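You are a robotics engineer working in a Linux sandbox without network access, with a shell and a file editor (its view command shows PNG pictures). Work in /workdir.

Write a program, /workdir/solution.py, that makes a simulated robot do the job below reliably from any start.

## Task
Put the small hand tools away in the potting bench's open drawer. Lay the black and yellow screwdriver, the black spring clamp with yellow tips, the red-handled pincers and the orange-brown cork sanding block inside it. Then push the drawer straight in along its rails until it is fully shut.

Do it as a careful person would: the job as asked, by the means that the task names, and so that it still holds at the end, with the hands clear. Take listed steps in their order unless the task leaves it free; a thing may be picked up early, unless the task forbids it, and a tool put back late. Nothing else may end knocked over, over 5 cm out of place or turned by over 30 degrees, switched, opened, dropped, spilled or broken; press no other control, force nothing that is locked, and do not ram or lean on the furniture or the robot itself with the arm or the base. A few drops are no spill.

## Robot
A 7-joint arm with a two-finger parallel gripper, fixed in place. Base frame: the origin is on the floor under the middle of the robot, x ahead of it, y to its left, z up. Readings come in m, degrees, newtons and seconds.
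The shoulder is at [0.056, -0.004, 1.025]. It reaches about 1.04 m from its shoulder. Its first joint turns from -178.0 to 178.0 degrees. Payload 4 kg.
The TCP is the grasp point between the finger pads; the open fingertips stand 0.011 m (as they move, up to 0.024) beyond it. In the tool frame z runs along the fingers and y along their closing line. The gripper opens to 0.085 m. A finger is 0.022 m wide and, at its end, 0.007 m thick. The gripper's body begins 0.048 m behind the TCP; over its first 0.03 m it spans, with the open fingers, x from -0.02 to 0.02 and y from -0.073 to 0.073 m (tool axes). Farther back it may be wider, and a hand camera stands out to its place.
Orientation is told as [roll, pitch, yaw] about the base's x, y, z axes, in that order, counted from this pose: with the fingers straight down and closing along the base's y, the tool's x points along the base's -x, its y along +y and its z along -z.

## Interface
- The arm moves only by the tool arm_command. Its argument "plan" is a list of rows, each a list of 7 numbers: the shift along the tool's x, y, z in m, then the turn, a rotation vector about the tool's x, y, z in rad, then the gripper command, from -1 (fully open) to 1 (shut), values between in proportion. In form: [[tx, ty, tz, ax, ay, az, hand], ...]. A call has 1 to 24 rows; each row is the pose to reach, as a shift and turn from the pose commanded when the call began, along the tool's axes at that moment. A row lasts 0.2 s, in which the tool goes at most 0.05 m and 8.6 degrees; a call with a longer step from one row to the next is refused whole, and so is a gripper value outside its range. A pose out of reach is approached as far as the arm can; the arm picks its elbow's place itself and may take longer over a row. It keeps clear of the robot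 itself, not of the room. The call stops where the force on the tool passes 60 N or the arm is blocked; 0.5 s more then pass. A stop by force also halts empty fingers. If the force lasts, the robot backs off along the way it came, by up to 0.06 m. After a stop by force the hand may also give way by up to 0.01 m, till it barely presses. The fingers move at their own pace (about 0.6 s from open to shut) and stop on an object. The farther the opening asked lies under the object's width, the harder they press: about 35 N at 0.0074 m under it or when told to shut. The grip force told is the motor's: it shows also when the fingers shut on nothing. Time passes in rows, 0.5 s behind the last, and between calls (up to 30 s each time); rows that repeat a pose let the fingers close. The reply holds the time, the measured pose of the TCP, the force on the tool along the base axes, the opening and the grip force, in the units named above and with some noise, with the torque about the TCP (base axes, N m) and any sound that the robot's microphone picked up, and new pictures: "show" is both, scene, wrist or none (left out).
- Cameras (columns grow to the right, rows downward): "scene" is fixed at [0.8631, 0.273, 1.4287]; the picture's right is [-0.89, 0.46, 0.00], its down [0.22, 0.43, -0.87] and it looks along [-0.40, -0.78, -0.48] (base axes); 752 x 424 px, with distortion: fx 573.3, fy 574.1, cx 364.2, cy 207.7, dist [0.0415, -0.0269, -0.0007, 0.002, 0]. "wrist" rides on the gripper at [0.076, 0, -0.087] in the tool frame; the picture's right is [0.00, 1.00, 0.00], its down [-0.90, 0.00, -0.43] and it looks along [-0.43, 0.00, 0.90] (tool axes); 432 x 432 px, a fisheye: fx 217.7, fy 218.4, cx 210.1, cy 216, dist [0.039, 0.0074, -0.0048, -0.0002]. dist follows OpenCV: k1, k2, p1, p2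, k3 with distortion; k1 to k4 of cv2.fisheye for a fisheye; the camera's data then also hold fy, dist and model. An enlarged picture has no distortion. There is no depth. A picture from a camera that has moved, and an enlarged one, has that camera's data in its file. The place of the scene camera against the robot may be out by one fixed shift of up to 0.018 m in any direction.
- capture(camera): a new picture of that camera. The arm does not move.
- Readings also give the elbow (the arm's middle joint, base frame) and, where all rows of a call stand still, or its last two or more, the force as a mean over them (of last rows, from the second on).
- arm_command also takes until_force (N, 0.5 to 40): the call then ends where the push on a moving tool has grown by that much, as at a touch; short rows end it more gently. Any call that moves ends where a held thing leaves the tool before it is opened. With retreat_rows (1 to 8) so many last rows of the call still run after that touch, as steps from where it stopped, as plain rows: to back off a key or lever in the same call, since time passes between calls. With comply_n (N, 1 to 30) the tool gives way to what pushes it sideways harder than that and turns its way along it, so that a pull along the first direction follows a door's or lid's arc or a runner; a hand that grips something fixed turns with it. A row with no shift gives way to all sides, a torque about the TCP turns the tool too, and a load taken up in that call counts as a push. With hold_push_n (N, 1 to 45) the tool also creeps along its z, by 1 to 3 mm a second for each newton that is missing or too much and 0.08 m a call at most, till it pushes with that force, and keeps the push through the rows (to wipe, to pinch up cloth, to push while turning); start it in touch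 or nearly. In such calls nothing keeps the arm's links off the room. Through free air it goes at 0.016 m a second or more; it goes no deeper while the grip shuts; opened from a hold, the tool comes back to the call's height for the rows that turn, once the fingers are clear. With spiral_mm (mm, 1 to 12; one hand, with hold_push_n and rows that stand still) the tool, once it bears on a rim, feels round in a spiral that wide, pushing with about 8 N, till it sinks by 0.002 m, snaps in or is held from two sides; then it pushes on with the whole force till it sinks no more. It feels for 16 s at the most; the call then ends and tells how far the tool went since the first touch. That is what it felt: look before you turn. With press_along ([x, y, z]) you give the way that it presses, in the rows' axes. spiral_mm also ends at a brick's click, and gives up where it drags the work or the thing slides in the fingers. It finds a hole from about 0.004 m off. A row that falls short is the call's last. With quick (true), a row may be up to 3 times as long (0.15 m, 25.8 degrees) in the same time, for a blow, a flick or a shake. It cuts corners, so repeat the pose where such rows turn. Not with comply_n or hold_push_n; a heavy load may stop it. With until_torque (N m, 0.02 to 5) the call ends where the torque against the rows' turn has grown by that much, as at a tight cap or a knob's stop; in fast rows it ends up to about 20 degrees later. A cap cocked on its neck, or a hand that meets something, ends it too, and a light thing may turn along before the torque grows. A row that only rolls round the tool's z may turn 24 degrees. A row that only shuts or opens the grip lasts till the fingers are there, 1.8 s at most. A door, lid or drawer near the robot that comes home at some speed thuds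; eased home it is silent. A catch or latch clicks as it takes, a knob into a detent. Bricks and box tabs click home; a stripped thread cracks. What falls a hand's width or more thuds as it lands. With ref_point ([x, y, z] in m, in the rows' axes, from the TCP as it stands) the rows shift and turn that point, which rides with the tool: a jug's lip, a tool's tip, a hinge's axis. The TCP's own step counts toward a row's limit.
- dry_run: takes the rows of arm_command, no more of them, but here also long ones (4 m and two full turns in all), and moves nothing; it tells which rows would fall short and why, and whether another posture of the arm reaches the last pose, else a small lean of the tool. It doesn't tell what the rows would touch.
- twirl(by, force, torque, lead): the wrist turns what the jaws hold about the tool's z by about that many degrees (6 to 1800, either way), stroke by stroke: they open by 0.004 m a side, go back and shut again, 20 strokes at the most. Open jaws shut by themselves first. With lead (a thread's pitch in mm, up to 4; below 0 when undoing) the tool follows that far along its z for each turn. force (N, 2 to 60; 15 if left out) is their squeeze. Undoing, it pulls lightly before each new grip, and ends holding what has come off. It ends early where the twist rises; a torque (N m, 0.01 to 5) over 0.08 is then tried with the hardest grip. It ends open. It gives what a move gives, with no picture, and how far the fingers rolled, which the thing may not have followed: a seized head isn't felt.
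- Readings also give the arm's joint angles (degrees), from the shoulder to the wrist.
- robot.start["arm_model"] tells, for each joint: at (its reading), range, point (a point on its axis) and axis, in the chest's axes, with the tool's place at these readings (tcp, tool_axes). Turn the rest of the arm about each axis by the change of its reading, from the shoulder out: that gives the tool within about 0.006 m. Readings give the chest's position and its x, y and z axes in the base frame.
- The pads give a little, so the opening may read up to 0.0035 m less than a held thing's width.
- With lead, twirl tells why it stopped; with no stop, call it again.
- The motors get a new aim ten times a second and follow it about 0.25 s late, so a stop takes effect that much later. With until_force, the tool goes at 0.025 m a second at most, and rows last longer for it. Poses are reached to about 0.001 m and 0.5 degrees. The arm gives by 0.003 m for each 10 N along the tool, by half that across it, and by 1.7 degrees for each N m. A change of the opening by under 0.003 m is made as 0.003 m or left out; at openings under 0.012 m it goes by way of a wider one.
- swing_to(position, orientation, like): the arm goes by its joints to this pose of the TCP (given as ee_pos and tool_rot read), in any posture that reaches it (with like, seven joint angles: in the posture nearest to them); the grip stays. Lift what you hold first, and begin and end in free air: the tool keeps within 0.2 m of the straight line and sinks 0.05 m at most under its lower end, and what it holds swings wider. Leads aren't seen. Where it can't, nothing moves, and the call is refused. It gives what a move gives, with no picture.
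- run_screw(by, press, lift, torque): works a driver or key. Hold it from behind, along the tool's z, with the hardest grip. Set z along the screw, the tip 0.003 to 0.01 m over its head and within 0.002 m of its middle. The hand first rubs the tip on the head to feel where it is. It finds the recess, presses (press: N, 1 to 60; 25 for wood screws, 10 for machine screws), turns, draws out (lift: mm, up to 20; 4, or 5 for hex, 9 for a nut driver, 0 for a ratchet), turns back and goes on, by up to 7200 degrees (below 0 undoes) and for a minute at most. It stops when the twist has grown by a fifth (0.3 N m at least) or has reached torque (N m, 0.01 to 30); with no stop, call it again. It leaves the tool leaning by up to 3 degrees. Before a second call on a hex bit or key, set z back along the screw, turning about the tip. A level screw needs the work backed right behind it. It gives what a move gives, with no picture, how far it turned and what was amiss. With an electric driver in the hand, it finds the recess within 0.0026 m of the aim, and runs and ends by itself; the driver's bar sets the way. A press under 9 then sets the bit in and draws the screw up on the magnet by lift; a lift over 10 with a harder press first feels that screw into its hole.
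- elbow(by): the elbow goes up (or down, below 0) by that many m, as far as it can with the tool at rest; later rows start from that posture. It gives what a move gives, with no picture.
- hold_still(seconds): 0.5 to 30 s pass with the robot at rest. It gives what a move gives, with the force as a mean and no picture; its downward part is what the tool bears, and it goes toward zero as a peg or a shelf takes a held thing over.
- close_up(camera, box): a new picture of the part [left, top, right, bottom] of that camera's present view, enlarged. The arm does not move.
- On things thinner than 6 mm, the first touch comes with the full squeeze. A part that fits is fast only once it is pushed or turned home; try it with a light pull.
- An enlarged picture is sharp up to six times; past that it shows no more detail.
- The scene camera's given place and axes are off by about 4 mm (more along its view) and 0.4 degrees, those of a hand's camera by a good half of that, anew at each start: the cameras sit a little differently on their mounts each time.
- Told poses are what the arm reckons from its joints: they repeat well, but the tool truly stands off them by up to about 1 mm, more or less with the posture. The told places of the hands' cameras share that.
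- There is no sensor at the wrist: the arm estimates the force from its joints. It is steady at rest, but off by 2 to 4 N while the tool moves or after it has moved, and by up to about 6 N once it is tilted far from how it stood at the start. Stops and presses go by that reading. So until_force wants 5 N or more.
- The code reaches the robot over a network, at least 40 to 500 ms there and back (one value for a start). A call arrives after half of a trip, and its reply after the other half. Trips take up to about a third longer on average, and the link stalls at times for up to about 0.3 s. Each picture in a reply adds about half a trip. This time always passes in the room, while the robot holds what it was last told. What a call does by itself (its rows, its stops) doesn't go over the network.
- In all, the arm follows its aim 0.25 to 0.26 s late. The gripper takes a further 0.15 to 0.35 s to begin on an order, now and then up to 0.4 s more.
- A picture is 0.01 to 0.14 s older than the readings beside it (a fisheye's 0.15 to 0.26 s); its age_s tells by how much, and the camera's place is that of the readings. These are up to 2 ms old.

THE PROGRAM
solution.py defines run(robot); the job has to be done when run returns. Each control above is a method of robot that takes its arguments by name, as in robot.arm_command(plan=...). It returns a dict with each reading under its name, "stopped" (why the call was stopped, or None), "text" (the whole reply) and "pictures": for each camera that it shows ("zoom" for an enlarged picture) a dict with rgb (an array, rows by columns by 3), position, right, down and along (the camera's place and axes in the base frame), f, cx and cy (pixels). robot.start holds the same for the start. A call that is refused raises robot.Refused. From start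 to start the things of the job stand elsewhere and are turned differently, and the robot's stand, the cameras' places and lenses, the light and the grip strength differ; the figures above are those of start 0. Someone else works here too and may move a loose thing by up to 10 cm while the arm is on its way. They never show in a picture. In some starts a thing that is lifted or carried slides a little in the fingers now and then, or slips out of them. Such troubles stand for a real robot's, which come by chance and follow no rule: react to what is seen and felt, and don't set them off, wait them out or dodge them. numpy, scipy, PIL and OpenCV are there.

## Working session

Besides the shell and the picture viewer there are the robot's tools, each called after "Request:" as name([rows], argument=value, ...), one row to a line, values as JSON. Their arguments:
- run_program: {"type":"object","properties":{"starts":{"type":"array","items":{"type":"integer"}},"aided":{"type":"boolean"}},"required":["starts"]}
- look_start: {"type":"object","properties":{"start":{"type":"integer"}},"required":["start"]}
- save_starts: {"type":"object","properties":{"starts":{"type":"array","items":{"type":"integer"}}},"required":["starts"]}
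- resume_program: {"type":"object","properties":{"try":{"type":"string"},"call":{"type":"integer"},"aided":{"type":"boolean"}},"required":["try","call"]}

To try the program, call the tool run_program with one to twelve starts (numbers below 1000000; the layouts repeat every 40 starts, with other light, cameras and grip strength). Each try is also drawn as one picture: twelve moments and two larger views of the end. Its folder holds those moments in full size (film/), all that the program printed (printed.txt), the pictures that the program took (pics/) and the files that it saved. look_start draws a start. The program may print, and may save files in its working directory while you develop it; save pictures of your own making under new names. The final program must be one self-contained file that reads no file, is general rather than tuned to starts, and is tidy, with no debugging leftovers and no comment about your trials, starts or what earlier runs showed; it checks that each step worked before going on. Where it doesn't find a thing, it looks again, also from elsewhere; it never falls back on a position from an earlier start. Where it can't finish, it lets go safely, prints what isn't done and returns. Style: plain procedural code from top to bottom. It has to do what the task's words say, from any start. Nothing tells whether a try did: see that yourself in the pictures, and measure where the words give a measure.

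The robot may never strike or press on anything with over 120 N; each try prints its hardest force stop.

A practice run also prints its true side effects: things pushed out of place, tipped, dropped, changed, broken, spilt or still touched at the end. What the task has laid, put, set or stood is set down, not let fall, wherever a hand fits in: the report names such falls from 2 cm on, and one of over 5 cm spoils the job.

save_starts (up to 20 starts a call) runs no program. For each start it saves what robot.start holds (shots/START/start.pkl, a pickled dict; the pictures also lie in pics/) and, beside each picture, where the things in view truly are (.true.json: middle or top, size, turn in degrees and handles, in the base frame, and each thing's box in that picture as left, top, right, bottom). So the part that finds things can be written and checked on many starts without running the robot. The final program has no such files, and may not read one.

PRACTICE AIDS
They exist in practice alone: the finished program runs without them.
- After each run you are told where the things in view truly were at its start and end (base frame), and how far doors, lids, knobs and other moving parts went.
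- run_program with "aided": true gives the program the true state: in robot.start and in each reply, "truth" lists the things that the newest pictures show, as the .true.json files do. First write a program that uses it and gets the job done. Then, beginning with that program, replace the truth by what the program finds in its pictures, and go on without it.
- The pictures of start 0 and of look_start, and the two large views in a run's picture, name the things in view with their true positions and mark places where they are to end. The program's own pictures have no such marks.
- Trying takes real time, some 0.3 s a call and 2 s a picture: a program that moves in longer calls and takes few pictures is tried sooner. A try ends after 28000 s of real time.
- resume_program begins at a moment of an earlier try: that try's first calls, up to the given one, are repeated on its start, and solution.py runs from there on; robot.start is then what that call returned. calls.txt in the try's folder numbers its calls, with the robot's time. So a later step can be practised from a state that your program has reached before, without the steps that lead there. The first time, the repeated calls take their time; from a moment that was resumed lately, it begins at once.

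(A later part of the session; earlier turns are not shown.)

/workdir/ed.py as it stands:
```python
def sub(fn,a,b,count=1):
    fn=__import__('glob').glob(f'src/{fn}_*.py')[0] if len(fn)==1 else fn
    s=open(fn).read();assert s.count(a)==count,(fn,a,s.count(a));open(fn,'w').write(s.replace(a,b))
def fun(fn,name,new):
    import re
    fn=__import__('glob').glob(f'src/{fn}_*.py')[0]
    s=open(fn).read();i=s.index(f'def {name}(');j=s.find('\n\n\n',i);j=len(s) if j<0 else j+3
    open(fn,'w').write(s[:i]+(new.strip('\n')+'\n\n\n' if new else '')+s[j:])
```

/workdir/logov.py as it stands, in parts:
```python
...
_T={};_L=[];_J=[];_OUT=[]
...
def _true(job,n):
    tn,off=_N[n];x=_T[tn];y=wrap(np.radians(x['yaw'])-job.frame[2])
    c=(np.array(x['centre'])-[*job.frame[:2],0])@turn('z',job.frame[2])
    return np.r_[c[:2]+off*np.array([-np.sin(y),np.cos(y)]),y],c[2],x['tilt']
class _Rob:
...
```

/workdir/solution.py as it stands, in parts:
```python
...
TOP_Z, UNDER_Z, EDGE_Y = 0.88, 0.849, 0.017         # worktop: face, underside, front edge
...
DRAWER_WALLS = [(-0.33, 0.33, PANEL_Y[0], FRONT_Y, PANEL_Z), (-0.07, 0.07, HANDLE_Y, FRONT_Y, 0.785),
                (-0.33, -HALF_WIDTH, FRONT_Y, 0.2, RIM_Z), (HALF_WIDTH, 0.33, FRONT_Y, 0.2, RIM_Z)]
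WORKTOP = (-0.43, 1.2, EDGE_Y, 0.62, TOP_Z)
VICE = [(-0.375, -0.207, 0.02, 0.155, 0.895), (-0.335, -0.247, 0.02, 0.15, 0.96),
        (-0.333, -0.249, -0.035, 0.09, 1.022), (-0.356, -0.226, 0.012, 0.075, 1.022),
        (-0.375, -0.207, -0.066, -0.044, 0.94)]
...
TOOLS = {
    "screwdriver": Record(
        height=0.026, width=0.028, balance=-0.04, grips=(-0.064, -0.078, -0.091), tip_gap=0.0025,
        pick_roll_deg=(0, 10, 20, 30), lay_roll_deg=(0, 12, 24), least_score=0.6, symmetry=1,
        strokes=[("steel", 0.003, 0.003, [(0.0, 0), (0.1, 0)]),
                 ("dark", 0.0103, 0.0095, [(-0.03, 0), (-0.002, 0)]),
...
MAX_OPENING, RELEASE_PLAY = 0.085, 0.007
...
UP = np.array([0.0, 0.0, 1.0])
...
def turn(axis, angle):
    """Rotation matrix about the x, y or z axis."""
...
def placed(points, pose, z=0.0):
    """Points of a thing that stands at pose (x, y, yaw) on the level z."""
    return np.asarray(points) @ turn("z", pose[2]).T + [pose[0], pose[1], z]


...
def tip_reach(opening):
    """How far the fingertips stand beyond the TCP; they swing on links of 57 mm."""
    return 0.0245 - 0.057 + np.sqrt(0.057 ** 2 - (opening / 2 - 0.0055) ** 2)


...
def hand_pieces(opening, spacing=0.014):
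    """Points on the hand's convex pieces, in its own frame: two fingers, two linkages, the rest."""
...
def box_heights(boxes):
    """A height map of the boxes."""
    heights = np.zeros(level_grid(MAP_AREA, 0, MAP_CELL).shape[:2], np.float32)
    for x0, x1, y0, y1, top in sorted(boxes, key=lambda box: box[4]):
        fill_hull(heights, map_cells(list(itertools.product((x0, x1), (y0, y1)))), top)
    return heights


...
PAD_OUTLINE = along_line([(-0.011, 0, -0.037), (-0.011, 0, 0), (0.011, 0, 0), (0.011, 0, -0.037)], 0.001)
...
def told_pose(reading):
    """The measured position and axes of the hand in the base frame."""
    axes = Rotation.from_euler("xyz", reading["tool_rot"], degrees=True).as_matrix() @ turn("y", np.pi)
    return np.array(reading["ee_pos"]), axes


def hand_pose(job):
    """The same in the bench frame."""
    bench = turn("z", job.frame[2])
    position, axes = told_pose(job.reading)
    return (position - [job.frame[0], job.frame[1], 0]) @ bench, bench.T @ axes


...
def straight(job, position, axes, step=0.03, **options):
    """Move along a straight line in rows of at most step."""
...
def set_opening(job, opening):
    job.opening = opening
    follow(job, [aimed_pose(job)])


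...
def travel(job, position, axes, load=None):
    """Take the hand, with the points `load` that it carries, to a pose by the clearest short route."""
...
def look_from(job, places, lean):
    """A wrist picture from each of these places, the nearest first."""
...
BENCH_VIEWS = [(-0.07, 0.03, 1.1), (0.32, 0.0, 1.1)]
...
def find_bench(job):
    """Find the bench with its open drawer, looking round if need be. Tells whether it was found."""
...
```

```bash
cd /workdir && grep -A14 "choose_berth pincers" runs/011_start2/log.txt | cut -c1-190; for r in runs/008_start*; do echo $r; grep -i pincers $r/log.txt 2>/dev/null | head -14 | cut -c1-170| grep -i "held\|set_open\|choose\|berth"; done; cat tmp/exp1.py | head -70
```

```text
   # choose_berth pincers (array([-114.,  -63., -180.]), 'g0.743 slide 0.045 cost 9.9 grip 0.2', array([180.013,  10.001,  -7.   ,   0.   ,  22.   ]), array([10., -0.]))
54 162.4 travel<reach_round:pincers<pick_up:pincers [ 310.4   67.  1014.4] F [-0.5, 0.6, -0.5] w 0.0851 0.1 [ 18  49 -17  40  12  82   5]
   # follow_tools [pinc [314.   79.8 258.9] T 0.80/1.00 err[ 0.8  1.3 -0.1]]
56 168.0 straight<reach_round:pincers<pick_up:pincers [313.3  74.2 934.7] F [-1.6, 2.7, 0.5] w 0.0685 0.0 [ 18  51 -16  50  13  70   4]
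   # follow_tools [pinc [314.   79.7 258.9] T 0.83/0.83 err[ 0.9  1.3 -0.1]]
58 171.2 straight<reach_round:pincers<pick_up:pincers [312.8  74.2 905.2] F [-1.2, 2.4, 0.1] w 0.0685 0.2 [ 17  52 -16  53  13  66   4]
59 173.3 set_opening<pick_up:pincers<stow:pincers [312.8  74.1 905.5] F [-1.5, 2.4, -0.2] w 0.0448 22.0 [ 17  52 -16  53  13  66   4]
60 174.9 straight<pick_up:pincers<stow:pincers [312.   73.7 959.9] F [-1.0, 2.1, -4.9] w 0.0448 21.6 [ 18  50 -16  46  12  74   5]
   # pick_up pincers True
   # held pincers [ 3.  4. 19.] tilt 0
62 179.4 travel<lay_down:pincers<stow:pincers [-119.8 -107.3  948. ] F [-0.5, 1.2, -4.3] w 0.0448 21.9 [  74   34    2   80    8   72 -120]
   # held pincers [ 2.  4. 19.] tilt 0
64 185.7 straight<lay_down:pincers<stow:pincers [-119.1 -108.   810.6] F [-1.5, 0.4, -3.4] w 0.0448 21.7 [  75   44    3   89    8   52 -123]
65 188.1 straight<lay_down:pincers<stow:pincers [-119.2  -62.8  810.8] F [-0.9, -0.1, -4.1] w 0.0448 21.7 [  73   48    3   80    8   57 -120]
   # held pincers [ 3.  3. 20.] tilt 0
runs/008_start0
   # choose_berth pincers (array([  75.,  -27., -130.]), 'g0.727 slide 0.072 cost 9.7 grip 2.0', array([180.013,  30.002,  -8.   ,   0.   ,  22.   ]), array([13., 28.]))
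58 124.0 set_opening<pick_up:pincers [183.2 135.6 905.3] F [0.3, 1.5, 2.8] w 0.0448 [-70  56 -17  51  -6  50  44] !! mean force: [0.28, 1.27, 2.87]
67 139.1 set_opening<lay_down:pincers [ 76.6 -29.3 755.5] F [-0.6, 0.4, 3.3] w 0.0548 [-27  50  21 108  -7  -2 -43] !! mean force: [-0.75, 0.17, 2.37]
runs/008_start1
   # choose_berth pincers (array([  75., -135.,  -30.]), 'g0.727 slide 0.000 cost 12.2 grip 1.3', array([ 0.   , 20.001, -8.   ,  0.   , 22.   ]), array([ 17., -10.]))
57 107.7 set_opening<pick_up:pincers [302.8  73.3 904.2] F [-0.1, 1.3, 1.1] w 0.0467 [-20  59   7  39 -20  67  44] !! mean force: [0.05, 1.3, 1.14]
66 123.8 set_opening<lay_down:pincers [  63.4 -128.   751.4] F [0.0, 3.4, 0.6] w 0.0563 [  28   61   35   76  -16   62 -117] !! mean force: [-0.11, 3.48, 0.51]
runs/008_start2
   # choose_berth pincers (array([246., -42., -70.]), 'g0.727 slide 0.054 cost 14.1 grip 1.1', array([180.013,  20.001,  -8.   ,   0.   ,  22.   ]), array([ 1., 22.]))
56 113.2 set_opening<pick_up:pincers [314.7  81.6 906.4] F [-0.7, 2.4, -1.8] w 0.0451 [ 26  46   6  67 -11  48  18] !! mean force: [-0.68, 2.27, -1.58]
57 114.3 straight<pick_up:pincers [313.5  82.6 940.9] F [0.3, 1.1, -1.6] w 0.0 [ 26  44   6  64 -11  53  17] !! stopped in row 3: the held thing left the tool; the comman
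   # choose_berth pincers (array([246., -42., -70.]), 'g0.727 slide 0.054 cost 14.1 grip 1.1', array([180.013,  20.001,  -8.   ,   0.   ,  22.   ]), array([ 1., 22.]))
64 124.9 set_opening<pick_up:pincers [313.2  83.6 906.7] F [-1.0, 0.4, 2.0] w 0.0451 [ 26  46   5  67 -10  48  17] !! mean force: [-0.96, 0.6, 0.96]
65 126.2 straight<pick_up:pincers [313.4  82.7 942.8] F [-1.4, 0.6, -0.7] w 0.0 [ 25  44   5  64 -10  53  16] !! stopped in row 3: the held thing left the tool; the comma
runs/008_start5
   # choose_berth pincers (array([237., -27., 110.]), 'g0.727 slide 0.063 cost 14.8 grip 1.6', array([ 0.   , 30.002,  8.   ,  0.   , 22.   ]), array([-3., 31.]))
56 111.8 set_opening<pick_up:pincers [248.8  58.5 906.8] F [0.5, 0.6, 3.0] w 0.0437 [-54  50 -13  65  44  57 -82] !! mean force: [0.34, 0.71, 2.02]
65 127.3 set_opening<lay_down:pincers [233.9 -28.6 756.8] F [0.6, 0.3, 0.2] w 0.0536 [-77  51 -18 103  51  -1  -4] !! mean force: [0.48, 0.07, -0.43]
runs/008_start6
   # choose_berth pincers (array([  96.,  -36., -160.]), 'g0.727 slide 0.027 cost 6.6 grip 3.2', array([180.013,  40.003,   8.   ,   0.   ,  22.   ]), array([35., 21.]))
59 135.5 set_opening<pick_up:pincers [478.7  68.  904.5] F [-2.1, 1.1, -2.3] w 0.0423 [ 20  66   7  35  32  61 -70] !! mean force: [-1.87, 1.12, -1.88]
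68 152.4 set_opening<lay_down:pincers [ 79.8 -44.2 754.2] F [-2.1, 0.0, 0.7] w 0.0536 [  72   54   27  111   76   17 -160] !! mean force: [-1.78, -0.47, 0.19]
runs/008_start7
   # choose_berth pincers (array([  12., -156.,   10.]), 'g0.727 slide 0.000 cost 19.3 grip 2.2', array([180.013,  30.002,   8.   ,   0.   ,  22.   ]), array([-28., -13.]
56 125.7 set_opening<pick_up:pincers [463.1  62.4 905.1] F [-1.8, -0.4, 0.4] w 0.0427 [-68  66 -19  31  45  74 -71] !! mean force: [-1.56, -0.16, 0.44]
66 151.3 set_opening<lay_down:pincers [  27.3 -150.8  756. ] F [-1.3, 1.1, -1.9] w 0.0532 [-82  71 -56  84  28  61  82] !! mean force: [-1.38, 1.14, -2.2]
runs/008_start8
   # choose_berth pincers (array([  96.,  -36., -130.]), 'g0.727 slide 0.063 cost 5.8 grip 0.7', array([180.013,  20.001,   8.   ,   0.   ,  22.   ]), array([13., 15.]))
56 111.2 set_opening<pick_up:pincers [253.   58.1 906.2] F [1.0, 0.0, 2.4] w 0.0429 [-67  58 -24  44  41  81 -94] !! mean force: [1.28, -0.26, 1.22]
65 125.5 set_opening<lay_down:pincers [ 88.  -46.1 754. ] F [-1.0, -1.8, 2.0] w 0.0536 [-65  48 -24 106  73  30 -99] !! mean force: [-1.07, -1.69, 1.63]
runs/008_start9

def run(robot):
    robot=_Rob(robot)
    job = Record(robot=robot, reading=robot.start, opening=MAX_OPENING, sightings={})
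    find_bench(job)
    name='pincers';tool=TOOLS[name]
    print(_T['pincers'],_T.get('pincers handle'))
    k=0
    for gap,flip,pitch,station in [(0,180,20,-8),(-0.001,180,20,-8),(0,180,20,8),(0,180,20,20),(0,180,0,0),(0,180,0,12),(0,180,40,-8),(0,180,40,8),(0,180,40,20),(0,180,30,-30),(0,180,30,35),(0,180,30,70),(0,0,-20,8),(0,0,0,8)]:
        tool.tip_gap=gap
        update_sightings(job,[look(job)])
        lying=job.sightings[name]
        g=make_grip(job,name,lying,free_room(heights_without(job,[name]),TOP_Z),(np.radians(flip),np.radians(pitch),station/1000,0,0.022))
        if not g: print('none');continue
        job.opening=g.opening
        travel(job,g.position+0.04*UP,g.axes)
        straight(job,g.position,g.axes,0.008)
        straight(job,g.position,g.axes,0.008)
        e=hand_pose(job)[0]-g.position
        set_opening(job,0)
        w0=job.reading['gripper_width'];F=job.reading['ft_force']
        straight(job,g.position+0.03*UP,g.axes,0.01)
        robot.hold_still(seconds=3)
        look(job);robot.capture(camera='scene')
        print(gap,flip,pitch,station,'err',(e*1000).round(1),'F',F,'w',w0,robot.last['gripper_width'],robot.last['grasp_force'],'tilt',_T['pincers']['tilt'],'dz',[round(_T[n]['centre'][2]-TOP_Z-0.03,4) for n in ('pincers','pincers handle')],'M',robot.last['moment'])
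        if robot.last['gripper_width']>0.02: straight(job,g.position+0.001*UP,g.axes,0.01)
        set_opening(job,g.opening)
        straight(job,g.position+0.07*UP,g.axes)
```

```bash
cd /workdir && cat > tmp/a.py <<'E'
import cv2,numpy as np
ims=[cv2.imread(f'runs/011_start9/pics/{n:03d}_wrist.png') for n in (72,74,79,81)]
cv2.imwrite('tmp/a.png',np.vstack([np.hstack(ims[:2]),np.hstack(ims[2:])]))
E
python3 - < tmp/a.py; cat sheet.py
```

```text
import pickle,sys,numpy as np,cv2
def sheet(ims,cols,fn):
    h=max(i.shape[0] for i in ims); w=max(i.shape[1] for i in ims)
    rows=(len(ims)+cols-1)//cols
    o=np.zeros((rows*h,cols*w,3),np.uint8)
    for k,i in enumerate(ims): o[(k//cols)*h:(k//cols)*h+i.shape[0],(k%cols)*w:(k%cols)*w+i.shape[1]]=i
    cv2.imwrite(fn,o[...,::-1])
if __name__=='__main__':
  for b in range(0,20,6):
    for cam in ['scene','wrist']:
        ims=[]
        for s in range(b,min(b+6,20)):
            im=pickle.load(open(f'shots/{s}/start.pkl','rb'))['pictures'][cam]['rgb'].copy()
            cv2.putText(im,str(s),(5,25),0,0.8,(255,0,255),2); ims.append(im)
        sheet(ims,2 if cam=='scene' else 3,f'tmp/{cam}{b}.png')
```

View /workdir/tmp/a.png

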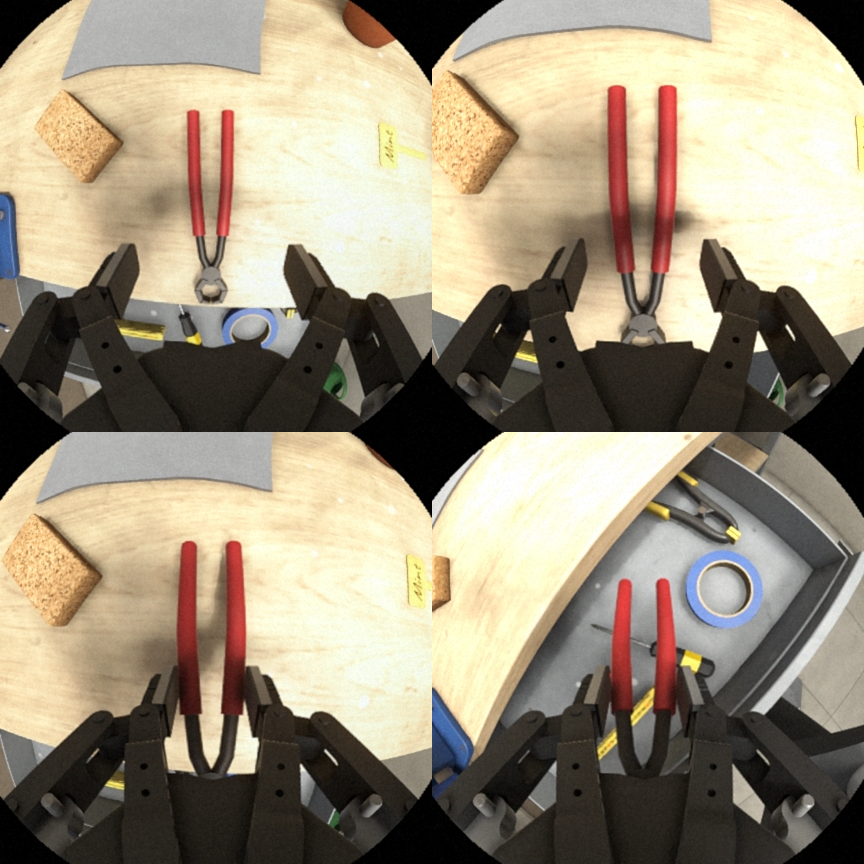

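Request:
run_program(starts=[49,10,11,12,13,14], aided=true)

```text
start 49: the program ran to its end; ended at 728 s after 248 calls; force stops 0; side effects: none; picture: runs/012_start49/film.png
truly, at the start (base frame, m): cross-head screwdriver middle [0.593, 0.473, 0.893], turned 48.0 degrees; left potting bench drawer inside top [0.412, 0.524, 0.727], turned -45.0 degrees; spring clamp middle [0.438, 0.636, 0.892], turned -26.0 degrees; pincers middle [0.565, 0.562, 0.887], turned -131.0 degrees; sanding block middle [0.501, 0.739, 0.895], turned -84.0 degrees; left potting bench drawer middle [0.344, 0.455, 0.759], slid to 0.3 (shut 0.0, open 0.385); masking tape middle [0.456, 0.327, 0.739], turned -45.0 degrees
truly, at the end (base frame, m): left potting bench drawer middle [0.556, 0.667, 0.759], slid to 0.0 (shut 0.0, open 0.385); vice screw bar middle [0.168, 0.691, 0.926], turned to 0.0 degrees (shut 0.0, open 200.0); vice jaw middle [0.221, 0.744, 0.95], slid to 0.0 (shut 0.0, open 0.08)
truly, parts that move: left potting bench drawer slides from 0 (shut) to 385 (open) mm: 300 at the start, -0 to 300 on the way, 0 at the end; pincers handle turns from 0 (shut) to 35 (open) degrees: 0 at the start, 0 to 0 on the way, 0 at the end; vice screw bar turns from 0 (shut) to 200 (open) degrees: 0 at the start, 0 to 0 on the way, 0 at the end; vice jaw slides from 0 (shut) to 80 (open) mm: 0 at the start, 0 to 0 on the way, 0 at the end
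The four tools are in the drawer and it is shut.

start 10: the program ran to its end; ended at 382 s after 116 calls; force stops 0; side effects: none; picture: runs/012_start10/film.png
truly, at the start (base frame, m): cross-head screwdriver middle [0.574, 0.396, 0.893], turned 101.0 degrees; left potting bench drawer inside top [0.483, 0.382, 0.727], turned -45.0 degrees; spring clamp middle [0.803, 0.226, 0.892], turned -137.0 degrees; pincers middle [0.738, 0.348, 0.887], turned -142.0 degrees; sanding block middle [0.515, 0.614, 0.895], turned -118.0 degrees; left potting bench drawer middle [0.414, 0.314, 0.759], slid to 0.3 (shut 0.0, open 0.385); vice screw bar middle [0.239, 0.55, 0.926], turned to 0.0 degrees (shut 0.0, open 200.0); vice jaw middle [0.292, 0.603, 0.95], slid to 0.0 (shut 0.0, open 0.08)
truly, at the end (base frame, m): left potting bench drawer middle [0.627, 0.526, 0.759], slid to 0.0 (shut 0.0, open 0.385); vice screw bar middle [0.239, 0.55, 0.926], turned to 0.0 degrees (shut 0.0, open 200.0); vice jaw middle [0.292, 0.603, 0.95], slid to 0.0 (shut 0.0, open 0.08)
truly, parts that move: left potting bench drawer slides from 0 (shut) to 385 (open) mm: 300 at the start, -0 to 300 on the way, 0 at the end; vice screw bar turns from 0 (shut) to 200 (open) degrees: 0 at the start, 0 to 0 on the way, 0 at the end; vice jaw slides from 0 (shut) to 80 (open) mm: 0 at the start, 0 to 0 on the way, 0 at the end; pincers handle turns from 0 (shut) to 35 (open) degrees: 0 at the start, 0 to 0 on the way, 0 at the end; right potting bench drawer slides from 0 (shut) to 385 (open) mm: 0 at the start, 0 to 0 on the way, 0 at the end
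The four tools are in the drawer and it is shut.

start 11: the program ran to its end; ended at 585 s after 224 calls; force stops 0; side effects: screwdriver was dropped, not set down; picture: runs/012_start11/film.png
truly, at the start (base frame, m): cross-head screwdriver middle [0.83, 0.235, 0.893], turned -35.0 degrees; left potting bench drawer inside top [0.624, 0.1, 0.727], turned -45.0 degrees; spring clamp middle [0.726, 0.104, 0.892], turned -169.0 degrees; pincers middle [0.84, -0.044, 0.887], turned -26.0 degrees; sanding block middle [0.588, 0.225, 0.895], turned 79.0 degrees; left potting bench drawer middle [0.556, 0.031, 0.759], slid to 0.3 (shut 0.0, open 0.385)
truly, at the end (base frame, m): cross-head screwdriver middle [0.731, 0.036, 0.738], turned -133.0 degrees; left potting bench drawer inside top [0.624, 0.1, 0.727], turned -45.0 degrees; spring clamp middle [0.642, 0.089, 0.739], turned -74.0 degrees; pincers middle [0.603, -0.016, 0.739], turned 5.0 degrees; sanding block middle [0.793, -0.079, 0.742], turned 55.0 degrees; left potting bench drawer middle [0.556, 0.031, 0.759], slid to 0.3001 (shut 0.0, open 0.385); clay plant pot middle [1.144, -0.115, 0.95], turned 45.0 degrees; plant label middle [1.039, 0.021, 0.881], turned 45.0 degrees; masking tape middle [0.668, -0.097, 0.739], turned -45.0 degrees
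truly, parts that move: left potting bench drawer slides from 0 (shut) to 385 (open) mm: 300 at the start, 300 to 300.1 on the way, 300.1 at the end; pincers handle turns from 0 (shut) to 35 (open) degrees: 0 at the start, 0 to 0 on the way, 0 at the end; vice screw bar turns from 0 (shut) to 200 (open) degrees: 0 at the start, 0 to 0 on the way, 0 at the end; vice jaw slides from 0 (shut) to 80 (open) mm: 0 at the start, 0 to 0 on the way, 0 at the end
Not done: the drawer is still open and lacks the screwdriver.

start 12: the program ran to its end; ended at 357 s after 123 calls; force stops 0; side effects: pincers was dropped, not set down; picture: runs/012_start12/film.png
truly, at the start (base frame, m): cross-head screwdriver middle [0.822, 0.196, 0.893], turned -98.0 degrees; left potting bench drawer inside top [0.612, 0.079, 0.727], turned -90.0 degrees; spring clamp middle [0.782, -0.122, 0.892], turned 76.0 degrees; pincers middle [0.681, -0.219, 0.887], turned -65.0 degrees; sanding block middle [0.71, 0.194, 0.895], turned -129.0 degrees; left potting bench drawer middle [0.515, 0.079, 0.759], slid to 0.3 (shut 0.0, open 0.385); vice screw bar middle [0.558, 0.37, 0.926], turned to 0.0 degrees (shut 0.0, open 200.0); vice jaw middle [0.633, 0.37, 0.95], slid to 0.0 (shut 0.0, open 0.08); folding rule middle [0.484, 0.199, 0.744], turned -90.0 degrees; masking tape middle [0.504, -0.091, 0.739], turned -90.0 degrees; pincers handle middle [0.665, -0.221, 0.887], turned to 0.0 degrees (shut 0.0, open 35.0); pencil middle [0.554, 0.179, 0.731], turned -90.0 degrees
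truly, at the end (base frame, m): cross-head screwdriver middle [0.472, 0.08, 0.74], turned 91.0 degrees; left potting bench drawer inside top [0.612, 0.079, 0.727], turned -90.0 degrees; spring clamp middle [0.602, 0.04, 0.739], turned 169.0 degrees; pincers middle [0.526, -0.008, 0.749], turned 134.0 degrees; sanding block middle [0.611, -0.157, 0.742], turned 161.0 degrees; left potting bench drawer middle [0.515, 0.079, 0.759], slid to 0.3001 (shut 0.0, open 0.385); folding rule middle [0.49, 0.2, 0.744], turned -87.0 degrees; pincers handle middle [0.541, -0.001, 0.748], turned to 0.0 degrees (shut 0.0, open 35.0); masking tape middle [0.502, -0.092, 0.739], turned -91.0 degrees; pencil middle [0.554, 0.18, 0.731], turned -90.0 degrees; vice screw bar middle [0.558, 0.37, 0.926], turned to 0.0 degrees (shut 0.0, open 200.0); vice jaw middle [0.633, 0.37, 0.95], slid to 0.0 (shut 0.0, open 0.08)
truly, parts that move: left potting bench drawer slides from 0 (shut) to 385 (open) mm: 300 at the start, 300 to 300.1 on the way, 300.1 at the end; vice screw bar turns from 0 (shut) to 200 (open) degrees: 0 at the start, 0 to 0 on the way, 0 at the end; vice jaw slides from 0 (shut) to 80 (open) mm: 0 at the start, 0 to 0 on the way, 0 at the end; pincers handle turns from 0 (shut) to 35 (open) degrees: 0 at the start, 0 to 0 on the way, 0 at the end
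Not done: the tools are in the drawer, but it is not fully shut.

start 13: the program ran to its end; ended at 338 s after 108 calls; force stops 0; side effects: none; picture: runs/012_start13/film.png
truly, at the start (base frame, m): cross-head screwdriver middle [0.495, 0.565, 0.893], turned 45.0 degrees; left potting bench drawer inside top [0.412, 0.453, 0.727], turned -45.0 degrees; spring clamp middle [0.57, 0.459, 0.892], turned -144.0 degrees; pincers middle [0.701, 0.385, 0.887], turned 34.0 degrees; sanding block middle [0.459, 0.662, 0.895], turned 88.0 degrees; left potting bench drawer middle [0.344, 0.385, 0.759], slid to 0.3 (shut 0.0, open 0.385); vice screw bar middle [0.168, 0.621, 0.926], turned to 0.0 degrees (shut 0.0, open 200.0); folding rule middle [0.237, 0.448, 0.744], turned -45.0 degrees; vice jaw middle [0.221, 0.674, 0.95], slid to 0.0 (shut 0.0, open 0.08)
truly, at the end (base frame, m): left potting bench drawer middle [0.556, 0.597, 0.759], slid to 0.0 (shut 0.0, open 0.385); vice screw bar middle [0.168, 0.621, 0.926], turned to 0.0 degrees (shut 0.0, open 200.0); vice jaw middle [0.221, 0.674, 0.95], slid to 0.0 (shut 0.0, open 0.08)
truly, parts that move: left potting bench drawer slides from 0 (shut) to 385 (open) mm: 300 at the start, -0 to 300 on the way, 0 at the end; vice screw bar turns from 0 (shut) to 200 (open) degrees: 0 at the start, 0 to 0 on the way, 0 at the end; vice jaw slides from 0 (shut) to 80 (open) mm: 0 at the start, 0 to 0 on the way, 0 at the end; pincers handle turns from 0 (shut) to 35 (open) degrees: 0 at the start, 0 to 3.7 on the way, 3.7 at the end
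The four tools are in the drawer and it is shut.

start 14: the program ran to its end; ended at 665 s after 234 calls; force stops 0; side effects: none; picture: runs/012_start14/film.png
truly, at the start (base frame, m): cross-head screwdriver middle [0.601, -0.53, 0.893], turned -45.0 degrees; left potting bench drawer inside top [0.489, -0.447, 0.727], turned -135.0 degrees; spring clamp middle [0.538, -0.588, 0.892], turned 135.0 degrees; pincers middle [0.258, -0.8, 0.887], turned 49.0 degrees; sanding block middle [0.743, -0.461, 0.895], turned 28.0 degrees; left potting bench drawer middle [0.42, -0.379, 0.759], slid to 0.3 (shut 0.0, open 0.385); vice screw bar middle [0.656, -0.203, 0.926], turned to 0.0 degrees (shut 0.0, open 200.0); vice jaw middle [0.709, -0.256, 0.95], slid to 0.0 (shut 0.0, open 0.08); folding rule middle [0.483, -0.272, 0.744], turned -135.0 degrees
truly, at the end (base frame, m): cross-head screwdriver middle [0.407, -0.407, 0.74], turned -16.0 degrees; left potting bench drawer inside top [0.489, -0.447, 0.727], turned -135.0 degrees; spring clamp middle [0.416, -0.506, 0.739], turned 135.0 degrees; pincers middle [0.277, -0.751, 0.887], turned 67.0 degrees; sanding block middle [0.34, -0.624, 0.742], turned -45.0 degrees; left potting bench drawer middle [0.42, -0.379, 0.759], slid to 0.3 (shut 0.0, open 0.385); pincers handle middle [0.302, -0.764, 0.887], turned to 9.3 degrees (shut 0.0, open 35.0); clay plant pot middle [0.275, -0.967, 0.95], turned -45.0 degrees; plant label middle [0.41, -0.863, 0.881], turned -45.0 degrees; soil scoop middle [0.155, -1.087, 0.901], turned -45.0 degrees
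truly, parts that move: left potting bench drawer slides from 0 (shut) to 385 (open) mm: 300 at the start, 300 to 300 on the way, 300 at the end; vice screw bar turns from 0 (shut) to 200 (open) degrees: 0 at the start, 0 to 0 on the way, 0 at the end; vice jaw slides from 0 (shut) to 80 (open) mm: 0 at the start, 0 to 0 on the way, 0 at the end; pincers handle turns from 0 (shut) to 35 (open) degrees: 0 at the start, 0 to 9.3 on the way, 9.3 at the end; right potting bench drawer slides from 0 (shut) to 385 (open) mm: 0 at the start, 0 to 0 on the way, 0 at the end
Not done: the drawer is still open and lacks the pincers.
```

```bash
cd /workdir && cat > lg.sh <<'E'
# brief log: comment lines and stops only
grep -E '^   #|!!' $1/log.txt | sed -e 's/stopped in row/row/; s/the force on the tool changed by as much as was asked.*/FORCE/; s/; the commanded pose.*//; s/array//g; s/  */ /g' | cut -c1-${2:-170}
E
sh lg.sh runs/012_start12 | tail -42; tail -8 runs/012_start12/log.txt | cut -c1-250
```

```text
 # draw_nearer spring clamp [-0.011 -0.044 -0. ] cost 1.7 want [195.8 149.6 166. ] got [199.8 168.8 165.2]
 # choose_berth spring clamp (([ 21., -6., -100.]), 'g0.727 slide 0.081 cost 14.3 grip 4.3', ([ 0. , -10.001, 15. , -8.001, 22. ]), ([-13., 13.]))
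 # follow_tools [spri [200.2 169. 165.3] T 0.61/1.00 err[ 0.9 -0.5 -0.5]]
 # follow_tools [spri [201. 169.5 165.1] T 0.66/1.00 err[ 0.2 -1.2 -0.7]]
 # pick_up spring clamp True
 # held spring clamp [-29. -22. 19.] tilt 1
 # held spring clamp [-28. -22. 19.] tilt 8
 # held spring clamp [-28. -22. 18.] tilt 8
 # lay_down spring clamp True
 # follow_tools [scre [ 3.6 -137. -165.6] D 0.83/1.00 err[-0.5 1.2 -0.4]] [spri [ 15.3 -4.3 -100.7] D 0.48/0.95 err[ 1.1 -3.7 0.4]]
 # choose_berth pincers (([ 84., -42., -140.]), 'g0.727 slide 0.054 cost 14.7 grip 2.8', ([ 0. , -10.001, -7. , 4. , 22. ]), ([ 4., 10.]))
 # follow_tools [pinc [300.8 67.6 25.5] T 0.86/1.00 err[0.2 2.1 0.6]]
 # follow_tools [pinc [302. 67.2 25.5] T 0.85/1.00 err[1.1 1.2 0.7]]
71 208.1 straight<pick_up:pincers<stow:pincers [308.7 69. 959.8] F [0.1, 0.9, 1.3] w 0.0336 0.1 [-25 63 -1 18 -9 104 -41] !! row 5: the held thing left the tool
 # pick_up pincers False
73 210.1 straight<rise_clear<stow_tools [308.5 68.9 962.9] F [-0.1, 0.5, 1.4] w 0.0 15.5 [-25 63 -1 17 -9 104 -42] !! row 1: the held thing left the tool
 # choose_berth pincers (([ 84., -42., -140.]), 'g0.727 slide 0.054 cost 15.1 grip 3.3', ([180.013, 10.001, -7. , 4. , 22. ]), ([ 4., 10.]))
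 # follow_tools [pinc [312.2 48.3 19.1] T 0.87/1.00 err[3. 2. 0.2]]
 # pick_up pincers False
 # choose_berth pincers (([ 84., -42., -140.]), 'g0.727 slide 0.054 cost 14.3 grip 2.8', ([ 0. , -10.001, -7. , 0. , 22. ]), ([8., 6.]))
 # follow_tools [pinc [310.5 48. 19.4] T 0.85/1.00 err[1.3 2.3 0.5]]
 # follow_tools [pinc [310.5 47.9 19.3] T 0.84/1.00 err[1.3 2.2 0.4]]
 # pick_up pincers True
 # held pincers [-5. -4. 18.] tilt 1
 # held pincers [-7. -4. 19.] tilt 4
89 261.7 straight<lay_down:pincers<stow:pincers [ 78.1 -100.3 897.1] F [-1.4, -0.1, 2.0] w 0.0339 0.1 [-17 29 -32 105 32 50 98] !! heard: thud row 4: the held thing left 
 # lay_down pincers False
 # follow_tools [scre [ -0.7 -135. -182.1] D 0.67/1.00 err[ 0.5 -2.9 -2.9]] [spri [ 15.3 -4.3 -100.7] D 0.48/0.95 err[ 1.1 -3.7 0.4]]
 # find_missing [sand [-117. 101.9 141.9] T 0.86/1.00 err[-3.7 -1.1 1. ]] [scre [ -0.7 -135. -182.1] D 0.67/1.00 err[ 0.5 -2.9 -2.9]] [spri [ 15.3 -4.3 -100.7] D 0.48/0.9
 # choose_berth sanding block (([237., 0., 70.]), 'g0.727 slide 0.072 cost 10.9 grip 1.1', ([ 0. , 30.002, -27. , 0. , 22. ]), ([ 3., 31.]))
 # follow_tools [sand [-112. 101.6 141. ] T 0.88/1.00 err[0.4 1.9 0.2]]
 # follow_tools [sand [-113.1 101.1 141.3] T 0.89/1.00 err[-0.2 0.8 0.5]]
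 # pick_up sanding block True
 # held sanding block [12. 0. 20.] tilt 0
 # held sanding block [10. -0. 23.] tilt 9
 # held sanding block [11. 0. 23.] tilt 9
112 325.7 straight<lay_down:sanding block<stow:sanding block [231.2 -18.3 759.5] F [-0.8, -0.9, 1.4] w 0.0619 20.8 [-28 46 -12 117 -3 -12 3] !! row 16: FORCE
 # lay_down sanding block True
 # follow_tools [scre [ -0.7 -135. -182.1] D 0.67/1.00 err[ 0.5 -2.9 -2.9]] [spri [ 15.3 -4.3 -100.7] D 0.48/0.95 err[ 1.1 -3.7 0.4]] [pinc [ 87.9 -79.1 225.3] D 0.70/1.0
121 354.4 straight<shut_drawer<do_job [ -0.2 -315.9 804.7] F [-0.9, -0.3, 2.0] w 0.0196 0.1 [-19 32 -54 145 72 29 -97] !! out of reach, approached as far as the arm can: 
122 355.2 straight<shut_drawer<do_job [ -0.5 -316.9 805.2] F [-0.8, 0.6, 0.8] w 0.0196 0.1 [ -24 37 -64 145 75 37 -102] !! out of reach, approached as far as the arm can:
 # shut_drawer False [-0. 0.012 0.778]
116 331.9 travel<look_from<stow:sanding block [ 202.4 -128.  1060.8] F [-0.3, -0.1, 0.8] w 0.0851 0.1 [-35   6 -18 102  -3  54  11]
118 334.4 travel<look_from<stow:sanding block [-120.5 -209.8 1060.4] F [-1.2, -0.6, 0.6] w 0.0851 0.1 [ -8   0 -43 107   8  54 -24]
   # follow_tools [scre [  -0.7 -135.  -182.1] D 0.67/1.00 err[ 0.5 -2.9 -2.9]] [spri [  15.3   -4.3 -100.7] D 0.48/0.95 err[ 1.1 -3.7  0.4]] [pinc [ 87.9 -79.1 225.3] D 0.70/1.00 err[-3.5  1.3  1.5] Z0.749 tilt8] [sand [235.3   0.4  71. ] D 0.89/0.7
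120 346.6 travel<shut_drawer<do_job [   0.8 -315.9  959. ] F [0.1, 1.1, 2.9] w 0.0196 0.0 [-15  -6 -32 129  -2  51 -15]
121 354.4 straight<shut_drawer<do_job [  -0.2 -315.9  804.7] F [-0.9, -0.3, 2.0] w 0.0196 0.1 [-19  32 -54 145  72  29 -97] !! out of reach, approached as far as the arm can: row 6 (row 6: joint 4 at its end (1 is at the shoulder); short by 0.015 m a
122 355.2 straight<shut_drawer<do_job [  -0.5 -316.9  805.2] F [-0.8, 0.6, 0.8] w 0.0196 0.1 [ -24   37  -64  145   75   37 -102] !! out of reach, approached as far as the arm can: row 1 (row 1: joint 4 at its end (1 is at the shoulder); short by 0.0
123 357.0 straight<rise_clear<shut_drawer [  -0.6 -317.5  969.5] F [-1.6, 0.0, -0.4] w 0.0196 0.0 [ -60   32 -112  127   37   67  -69]
   # shut_drawer False [-0.     0.012  0.778]
```

```bash
cd /workdir && sh lg.sh runs/012_start11 | head -40
```

```text
 # fit_bench [-1.1 -9.9 -3.3] 0.46
 # refine_frame True err [-1.4 -1.6 -0.3] cam [ 3.018 -0.53 -3.147]
 # fit_bench [0.1 0.4 0.1] 0.49
 # refine_frame True err [-1. -1.4 -0.2] cam [ 3.114 -0.453 -3.246]
 # survey [scre [ 47.2 245.8 10.4] T 0.84/1.00 err[-1.3 3. 0.2]] [spri [ 50.2 88.8 235.2] T 0.74/1.00 err[ 0.4 -0.5 -1. ]] [pinc [256.6 50.9 19.8] T 0.85/1.00 err[1.5 1.6
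 # choose_berth screwdriver (([ 63., -183., -80.]), 'g0.727 slide 0.000 cost 2.5 grip 1.3', ([ 0. , 20.001, -64. , 10.001, 22. ]), ([ 2., -20.]))
 # follow_tools [scre [ 47.8 244.6 10.8] T 0.88/1.00 err[-0.9 1.7 0.6]]
 # follow_tools [scre [ 47.4 244.4 10.9] T 0.86/1.00 err[-1.3 1.6 0.7]]
 # pick_up screwdriver True
 # held screwdriver [49. -0. 39.] tilt 1
 # held screwdriver [49. -1. 38.] tilt 12
 # held screwdriver [51. -0. 10.] tilt 50
24 91.1 straight<lay_down:screwdriver<stow:screwdriver [ 54.9 -123.6 792.1] F [1.2, -1.0, 2.0] w 0.0251 29.4 [ 10 53 8 75 8 66 -133] !! row 7: FORCE
 # lay_down screwdriver False
 # choose_berth screwdriver (([ 48., 18., 130.]), 'g0.727 slide 0.027 cost 3.2 grip 1.3', ([ 0. , 20.001, -64. , 10.001, 22. ]), ([-3., 24.]))
 # held screwdriver [49. -0. 6.] tilt 62
 # held screwdriver [44. -1. -3.] tilt 73
34 116.6 straight<lay_down:screwdriver<stow:screwdriver [ 82.4 -31. 795.8] F [1.5, -0.3, 1.3] w 0.0251 29.6 [-35 58 -48 88 33 34 71] !! row 6: FORCE
 # lay_down screwdriver False
 # choose_berth screwdriver (([105., 0., 30.]), 'g0.727 slide 0.018 cost 2.0 grip 1.3', ([ 0. , 20.001, -64. , 10.001, 22. ]), ([ 7., 28.]))
 # held screwdriver [44. -0. -2.] tilt 55
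40 129.7 straight<lay_down:screwdriver<stow:screwdriver [ 57.4 -53.6 932.7] F [0.5, -1.0, 0.9] w 0.0 24.6 [-28 31 -30 101 -4 28 -11] !! heard: thud, thud row 2: the held 
 # lay_down screwdriver False
 # follow_tools LOST
 # find_missing [spri [ 50.2 88.8 235.2] T 0.74/1.00 err[ 0.4 -0.5 -1. ]] [pinc [256.6 50.9 19.8] T 0.85/1.00 err[1.5 1.6 0.6]] [sand [-114.3 67.2 124.2] T 0.88/0.98 err[
 # choose_berth spring clamp (([ 9., -18., -30.]), 'g0.727 slide 0.063 cost 7.2 grip 0.9', ([180.013, 30.002, 15. , 0. , 22. ]), ([-20., 25.]))
 # follow_tools [spri [ 47.5 90. 236. ] T 0.64/1.00 err[ 1. -3.4 -0.2]]
 # follow_tools [spri [ 49.2 89.3 236. ] T 0.61/0.99 err[ 0.6 -1.6 -0.2]]
 # pick_up spring clamp True
 # held spring clamp [24. 22. 29.] tilt 1
 # held spring clamp [23. 21. 33.] tilt 12
 # held spring clamp [23. 21. 34.] tilt 12
 # lay_down spring clamp True
 # follow_tools [spri [ 5.5 -13.1 -28.3] D 0.64/1.00 err[-3.3 -3. 0.5]]
 # choose_berth pincers (([ 72., -96., 50.]), 'g0.727 slide 0.000 cost 17.4 grip 1.6', ([ 0. , 30.002, -7. , 0. , 22. ]), ([19., 23.]))
 # follow_tools [pinc [257.1 51.4 19.5] T 0.85/0.92 err[2.1 1.9 0.3]]
 # follow_tools [pinc [256.9 51.8 19.8] T 0.82/0.72 err[2.1 2.3 0.6]]
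 # pick_up pincers True
 # held pincers [-7. -4. 17.] tilt 0
 # held pincers [-7. -4. 17.] tilt 0
```

```bash
cd /workdir && sh lg.sh runs/012_start49 150 | sed -n 5,50p
```

```text
 # survey [scre [164.2 92.2 92.9] T 0.87/1.00 err[-2.7 -2.7 -0.4]] [spri [-55.7 76.6 20.4] T 0.73/1.00 err[-0.2 -2.5 1.1]] [pinc [ 77.4 136.4 273.6] T
 # choose_berth screwdriver (([ 48., 18., 130.]), 'g0.727 slide 0.027 cost 1.4 grip 0.7', ([ 0. , 20.001, -78. , 0. , 22. ]), ([-4., 23.]))
 # follow_tools [scre [163.8 93.3 92.7] T 0.87/1.00 err[-1.5 -2.3 -0.6]]
 # follow_tools [scre [162.7 93.5 92.8] T 0.86/1.00 err[-1.3 -1.3 -0.5]]
 # pick_up screwdriver True
 # held screwdriver [62. -2. 40.] tilt 1
 # held screwdriver [63. -1. 40.] tilt 11
 # held screwdriver [59. -3. -9.] tilt 52
24 88.2 straight<lay_down:screwdriver<stow:screwdriver [ 91.7 -37.9 783.3] F [-0.3, -1.0, -2.5] w 0.0249 37.5 [ 40 44 -8 104 12 9 31] !! row 10: FORCE
 # lay_down screwdriver False
 # choose_berth screwdriver (([69., 21., 50.]), 'g0.727 slide 0.036 cost 2.1 grip 0.7', ([ 0. , 20.001, -78. , 0. , 22. ]), ([ 4., 23.]))
 # held screwdriver [ 54. -3. -13.] tilt 69
 # held screwdriver [ 54. -3. -14.] tilt 69
33 112.5 straight<lay_down:screwdriver<stow:screwdriver [ 25.3 -35.7 784. ] F [-3.1, -1.2, -0.1] w 0.0249 37.7 [ 68 45 13 100 4 15 -62] !! row 9: FORC
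 # lay_down screwdriver False
 # choose_berth screwdriver (([ 93., -168., -50.]), 'g0.727 slide 0.000 cost 3.4 grip 0.7', ([ 0. , 20.001, -78. , 0. , 22. ]), ([ 4., -23.]))
 # held screwdriver [ 53. 1. -15.] tilt 58
 # held screwdriver [ 52. 1. -14.] tilt 58
42 135.8 straight<lay_down:screwdriver<stow:screwdriver [ 49.5 -110.9 784.1] F [-0.3, -0.6, -0.1] w 0.0249 38.3 [ 65 62 28 62 -21 84 -132] !! row 9: F
 # lay_down screwdriver False
 # choose_berth screwdriver (([108., -33., 50.]), 'g0.727 slide 0.000 cost 1.1 grip 0.7', ([ 0. , 20.001, -78. , 0. , 22. ]), ([13., 15.]))
47 151.2 straight<put_back:screwdriver<stow:screwdriver [166.3 22.7 938.2] F [1.0, -1.1, 0.5] w 0.0249 37.3 [36 37 -6 78 1 45 7] !! row 9: FORCE
 # follow_tools LOST
 # find_missing [spri [-55.7 76.6 20.4] T 0.73/1.00 err[ 0.7 -3.9 -0.9]] [pinc [ 76.6 136. 273.5] T 0.84/1.00 err[ 1.3 3.1 -0.8]] [sand [-90.5 215.7 1
 # choose_berth screwdriver (([ -3., 3., 120.]), 'g0.727 slide 0.009 cost 0.8 grip 0.7', ([ 0. , 20.001, -78. , 0. , 22. ]), ([-10., 17.]))
 # follow_tools [scre [138.7 117.8 106.1] T 0.90/1.00 err[-2.1 -1.7 -0.2]]
 # follow_tools [scre [138. 117.4 106.2] T 0.86/1.00 err[-2.3 -0.9 -0. ]]
 # pick_up screwdriver True
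 # held screwdriver [65. -2. 40.] tilt 60
 # held screwdriver [64. -1. 40.] tilt 60
 # held screwdriver [61. -3. -9.] tilt 61
71 228.5 straight<lay_down:screwdriver<stow:screwdriver [ 33.1 -60.6 785.1] F [-0.8, -1.2, -0.4] w 0.0249 38.0 [ 37 45 -18 102 14 18 14] !! row 8: FOR
 # lay_down screwdriver False
 # choose_berth screwdriver (([ 48., 15., 140.]), 'g0.727 slide 0.027 cost 1.8 grip 0.8', ([ 0. , 20.001, -78. , 0. , 22. ]), ([-8., 22.]))
 # held screwdriver [ 59. -1. -12.] tilt 72
 # held screwdriver [ 59. -1. -12.] tilt 71
80 250.8 straight<lay_down:screwdriver<stow:screwdriver [101.1 -33.1 783.5] F [0.4, -1.5, -0.5] w 0.0249 38.0 [ 29 46 -20 101 21 14 36] !! row 10: FOR
 # lay_down screwdriver False
 # choose_berth screwdriver (([ 93., -168., -50.]), 'g0.727 slide 0.000 cost 3.6 grip 0.8', ([ 0. , 20.001, -78. , 0. , 22. ]), ([ 4., -23.]))
 # held screwdriver [ 57. 0. -13.] tilt 71
 # held screwdriver [ 56. 0. -12.] tilt 71
90 276.8 straight<lay_down:screwdriver<stow:screwdriver [ 48.7 -111.4 783.9] F [-0.4, -1.6, 0.4] w 0.0249 38.1 [ 61 61 17 62 -13 82 -138] !! row 9: FO
 # lay_down screwdriver False
 # choose_berth screwdriver (([-42., 0., 160.]), 'g0.727 slide 0.018 cost 3.0 grip 0.8', ([ 0. , 20.001, -78. , 0. , 22. ]), ([-11., 29.]))
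95 292.5 straight<put_back:screwdriver<stow:screwdriver [158.8 48.7 938.1] F [0.3, -1.6, -1.3] w 0.0249 37.8 [ 28 42 -20 70 8 50 16] !! row 8: FORCE
 # follow_tools LOST
```

```bash
cd /workdir && sh lg.sh runs/012_start14 150 | grep -i "pinc" | head -32; for s in 10 13 14 49; do echo $s; grep "# held" runs/012_start$s/log.txt | awk '{printf "%s%s ", substr($3,1,4), $NF}'; echo; done
```

```text
 # survey [scre [-22.2 138.5 90. ] T 0.83/1.00 err[-0.4 1. 0.1]] [spri [ 42.5 137.4 269.9] T 0.67/0.99 err[-2.1 -0.3 -0.1]] [pinc [409.6 92.9 183.7] T
 # find_missing [spri [ 42.7 135.8 269.3] T 0.70/1.00 err[-1.1 2.9 8.3]] [pinc [409.6 92.9 183.7] T 0.81/1.00 err[ 2.3 -0.8 -0.3]] [sand [-168.4 189.3
 # choose_berth pincers (([-66., -63., 0.]), 'g0.743 slide 0.000 cost 15.9 grip 5.9', ([180.013, 40.003, -7. , -4. , 22. ]), ([-40., 4.]))
 # follow_tools [pinc [410. 90.9 183.6] T 0.86/0.93 err[ 2. 1.2 -0.4]]
 # follow_tools [pinc [409.5 90.7 183.6] T 0.82/0.65 err[ 2.6 1.4 -0.4]]
 # pick_up pincers True
 # held pincers [-6. 3. 18.] tilt 0
124 406.5 travel<lay_down:pincers<stow:pincers [337.7 65.5 989.8] F [0.2, -0.9, 1.9] w 0.016 2.6 [-60 65 32 14 -6 88 -38] !! heard: thud row 6: the he
 # lay_down pincers False
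10
scre1 scre1 scre28 scre33 scre33 spri1 spri2 spri5 pinc0 pinc1 pinc1 sand0 sand9 sand9 
13
scre1 scre12 scre12 spri1 spri13 spri13 pinc0 pinc18 pinc18 sand0 sand0 sand0 
14
scre60 scre59 scre68 scre80 scre80 scre104 scre104 scre1 scre12 scre13 spri1 spri8 spri8 pinc0 sand0 sand8 sand8 
49
scre1 scre11 scre52 scre69 scre69 scre58 scre58 scre60 scre60 scre61 scre72 scre71 scre71 scre71 scre60 scre72 scre71 scre80 scre80 scre57 scre57 scre178 scre156 scre152 spri1 spri1 spri1 pinc0 pinc1 pinc1 sand0 sand0 sand0 
```

```bash
cd /workdir && python3 - <<'E'
from ed import *
sub('a','[(0.0, 0), (0.1, 0)]','[(-0.002, 0), (0.1, 0)]')
E
cat > tmp/exp2.py <<'E'

def run(robot):
    robot=_Rob(robot)
    job = Record(robot=robot, reading=robot.start, opening=MAX_OPENING, camera_offset=np.zeros(3),
                 drawer=box_heights(DRAWER_WALLS), bench=box_heights([WORKTOP, *VICE]),
                 sightings={}, failures=[], refused_berths=[])
    find_bench(job)
    name='pincers';tool=TOOLS[name]
    look_from(job,BENCH_VIEWS[1:],0.55)
    print(_T['pincers'],_T.get('pincers handle'))
    def state():
        robot.capture(camera='wrist');t=_T['pincers'];p,a=told_pose(job.reading);h=_T.get('pincers handle',{})
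        return '%s t%s w%.1f'%(((np.array(t['centre'])-p)@a*1000).round(1),t['tilt'],job.reading['gripper_width']*1000)
    for side,pitch,xc,gap in CASES:
        robot.capture(camera='wrist')
        pose,z,tilt=_true(job,name)
        width=0.013 if side else 0.045
        y=side*np.interp(xc/1000,[-0.107,-0.03,0.025],[0.02,0.017,0.0125]);yaw=-side*(0.08 if xc>-25 else 0.06)
        ha=turn('z',yaw)@turn('x',np.pi)@turn('y',np.radians(pitch))
        lowest=(np.vstack(hand_pieces(width,1)[:4])@ha[2]).min()
        off=UP*(gap/1000-0.007-lowest)
        pad=(PAD_OUTLINE+tip_reach(width)*UP)@ha.T+off
        lo,hi=(pad[:,0]+300*pad[:,2]**2).min(),(pad[:,0]-300*pad[:,2]**2).max()
        d=-((lo+hi)/2 if side else lo)
        off+=[xc/1000+d,y+d*yaw,0]
        P=placed(off,pose,TOP_Z+0.007);A=turn('z',pose[2])@ha
        job.opening=0.021 if side else 0.066
        travel(job,P+0.04*UP,A)
        straight(job,P,A,0.005,until_force=9)
        e=hand_pose(job)[0]-P
        set_opening(job,0)
        F=job.reading['ft_force'];o=[state()]
        straight(job,P+0.025*UP,A,0.012);o.append(state())
        for k in range(2):
            straight(job,P+[-0.06,0.03,0.025],turn('z',0.5)@A,0.03);straight(job,P+0.025*UP,A,0.03)
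            job.reading=robot.hold_still(seconds=8);o.append(state())
        print((side,pitch,xc,gap),'err',(e*1000).round(1),'F',F,job.reading['grasp_force'],job.reading['ft_force'],job.reading['moment'],'\n    ',*o,_T.get('pincers handle',{}).get('now'))
        straight(job,P+0.001*UP,A,0.01)
        set_opening(job,0.021 if side else 0.066)
        straight(job,P+0.05*UP,A)
CASES=[(0,-10,-7,0.5),(1,-10,-12,0.5),(-1,-10,-12,0.5),(1,0,-30,0.5),(1,30,-12,0.5),(-1,30,-30,0.5),(0,0,-7,0.5),(0,20,-7,0.5),(0,-10,-7,-1),(0,-10,-14,-1),(0,-10,0,-1),(1,20,-45,0.5)]
E
cat src/*.py logov.py tmp/exp2.py > solution.py
```

```text
(no output)
```

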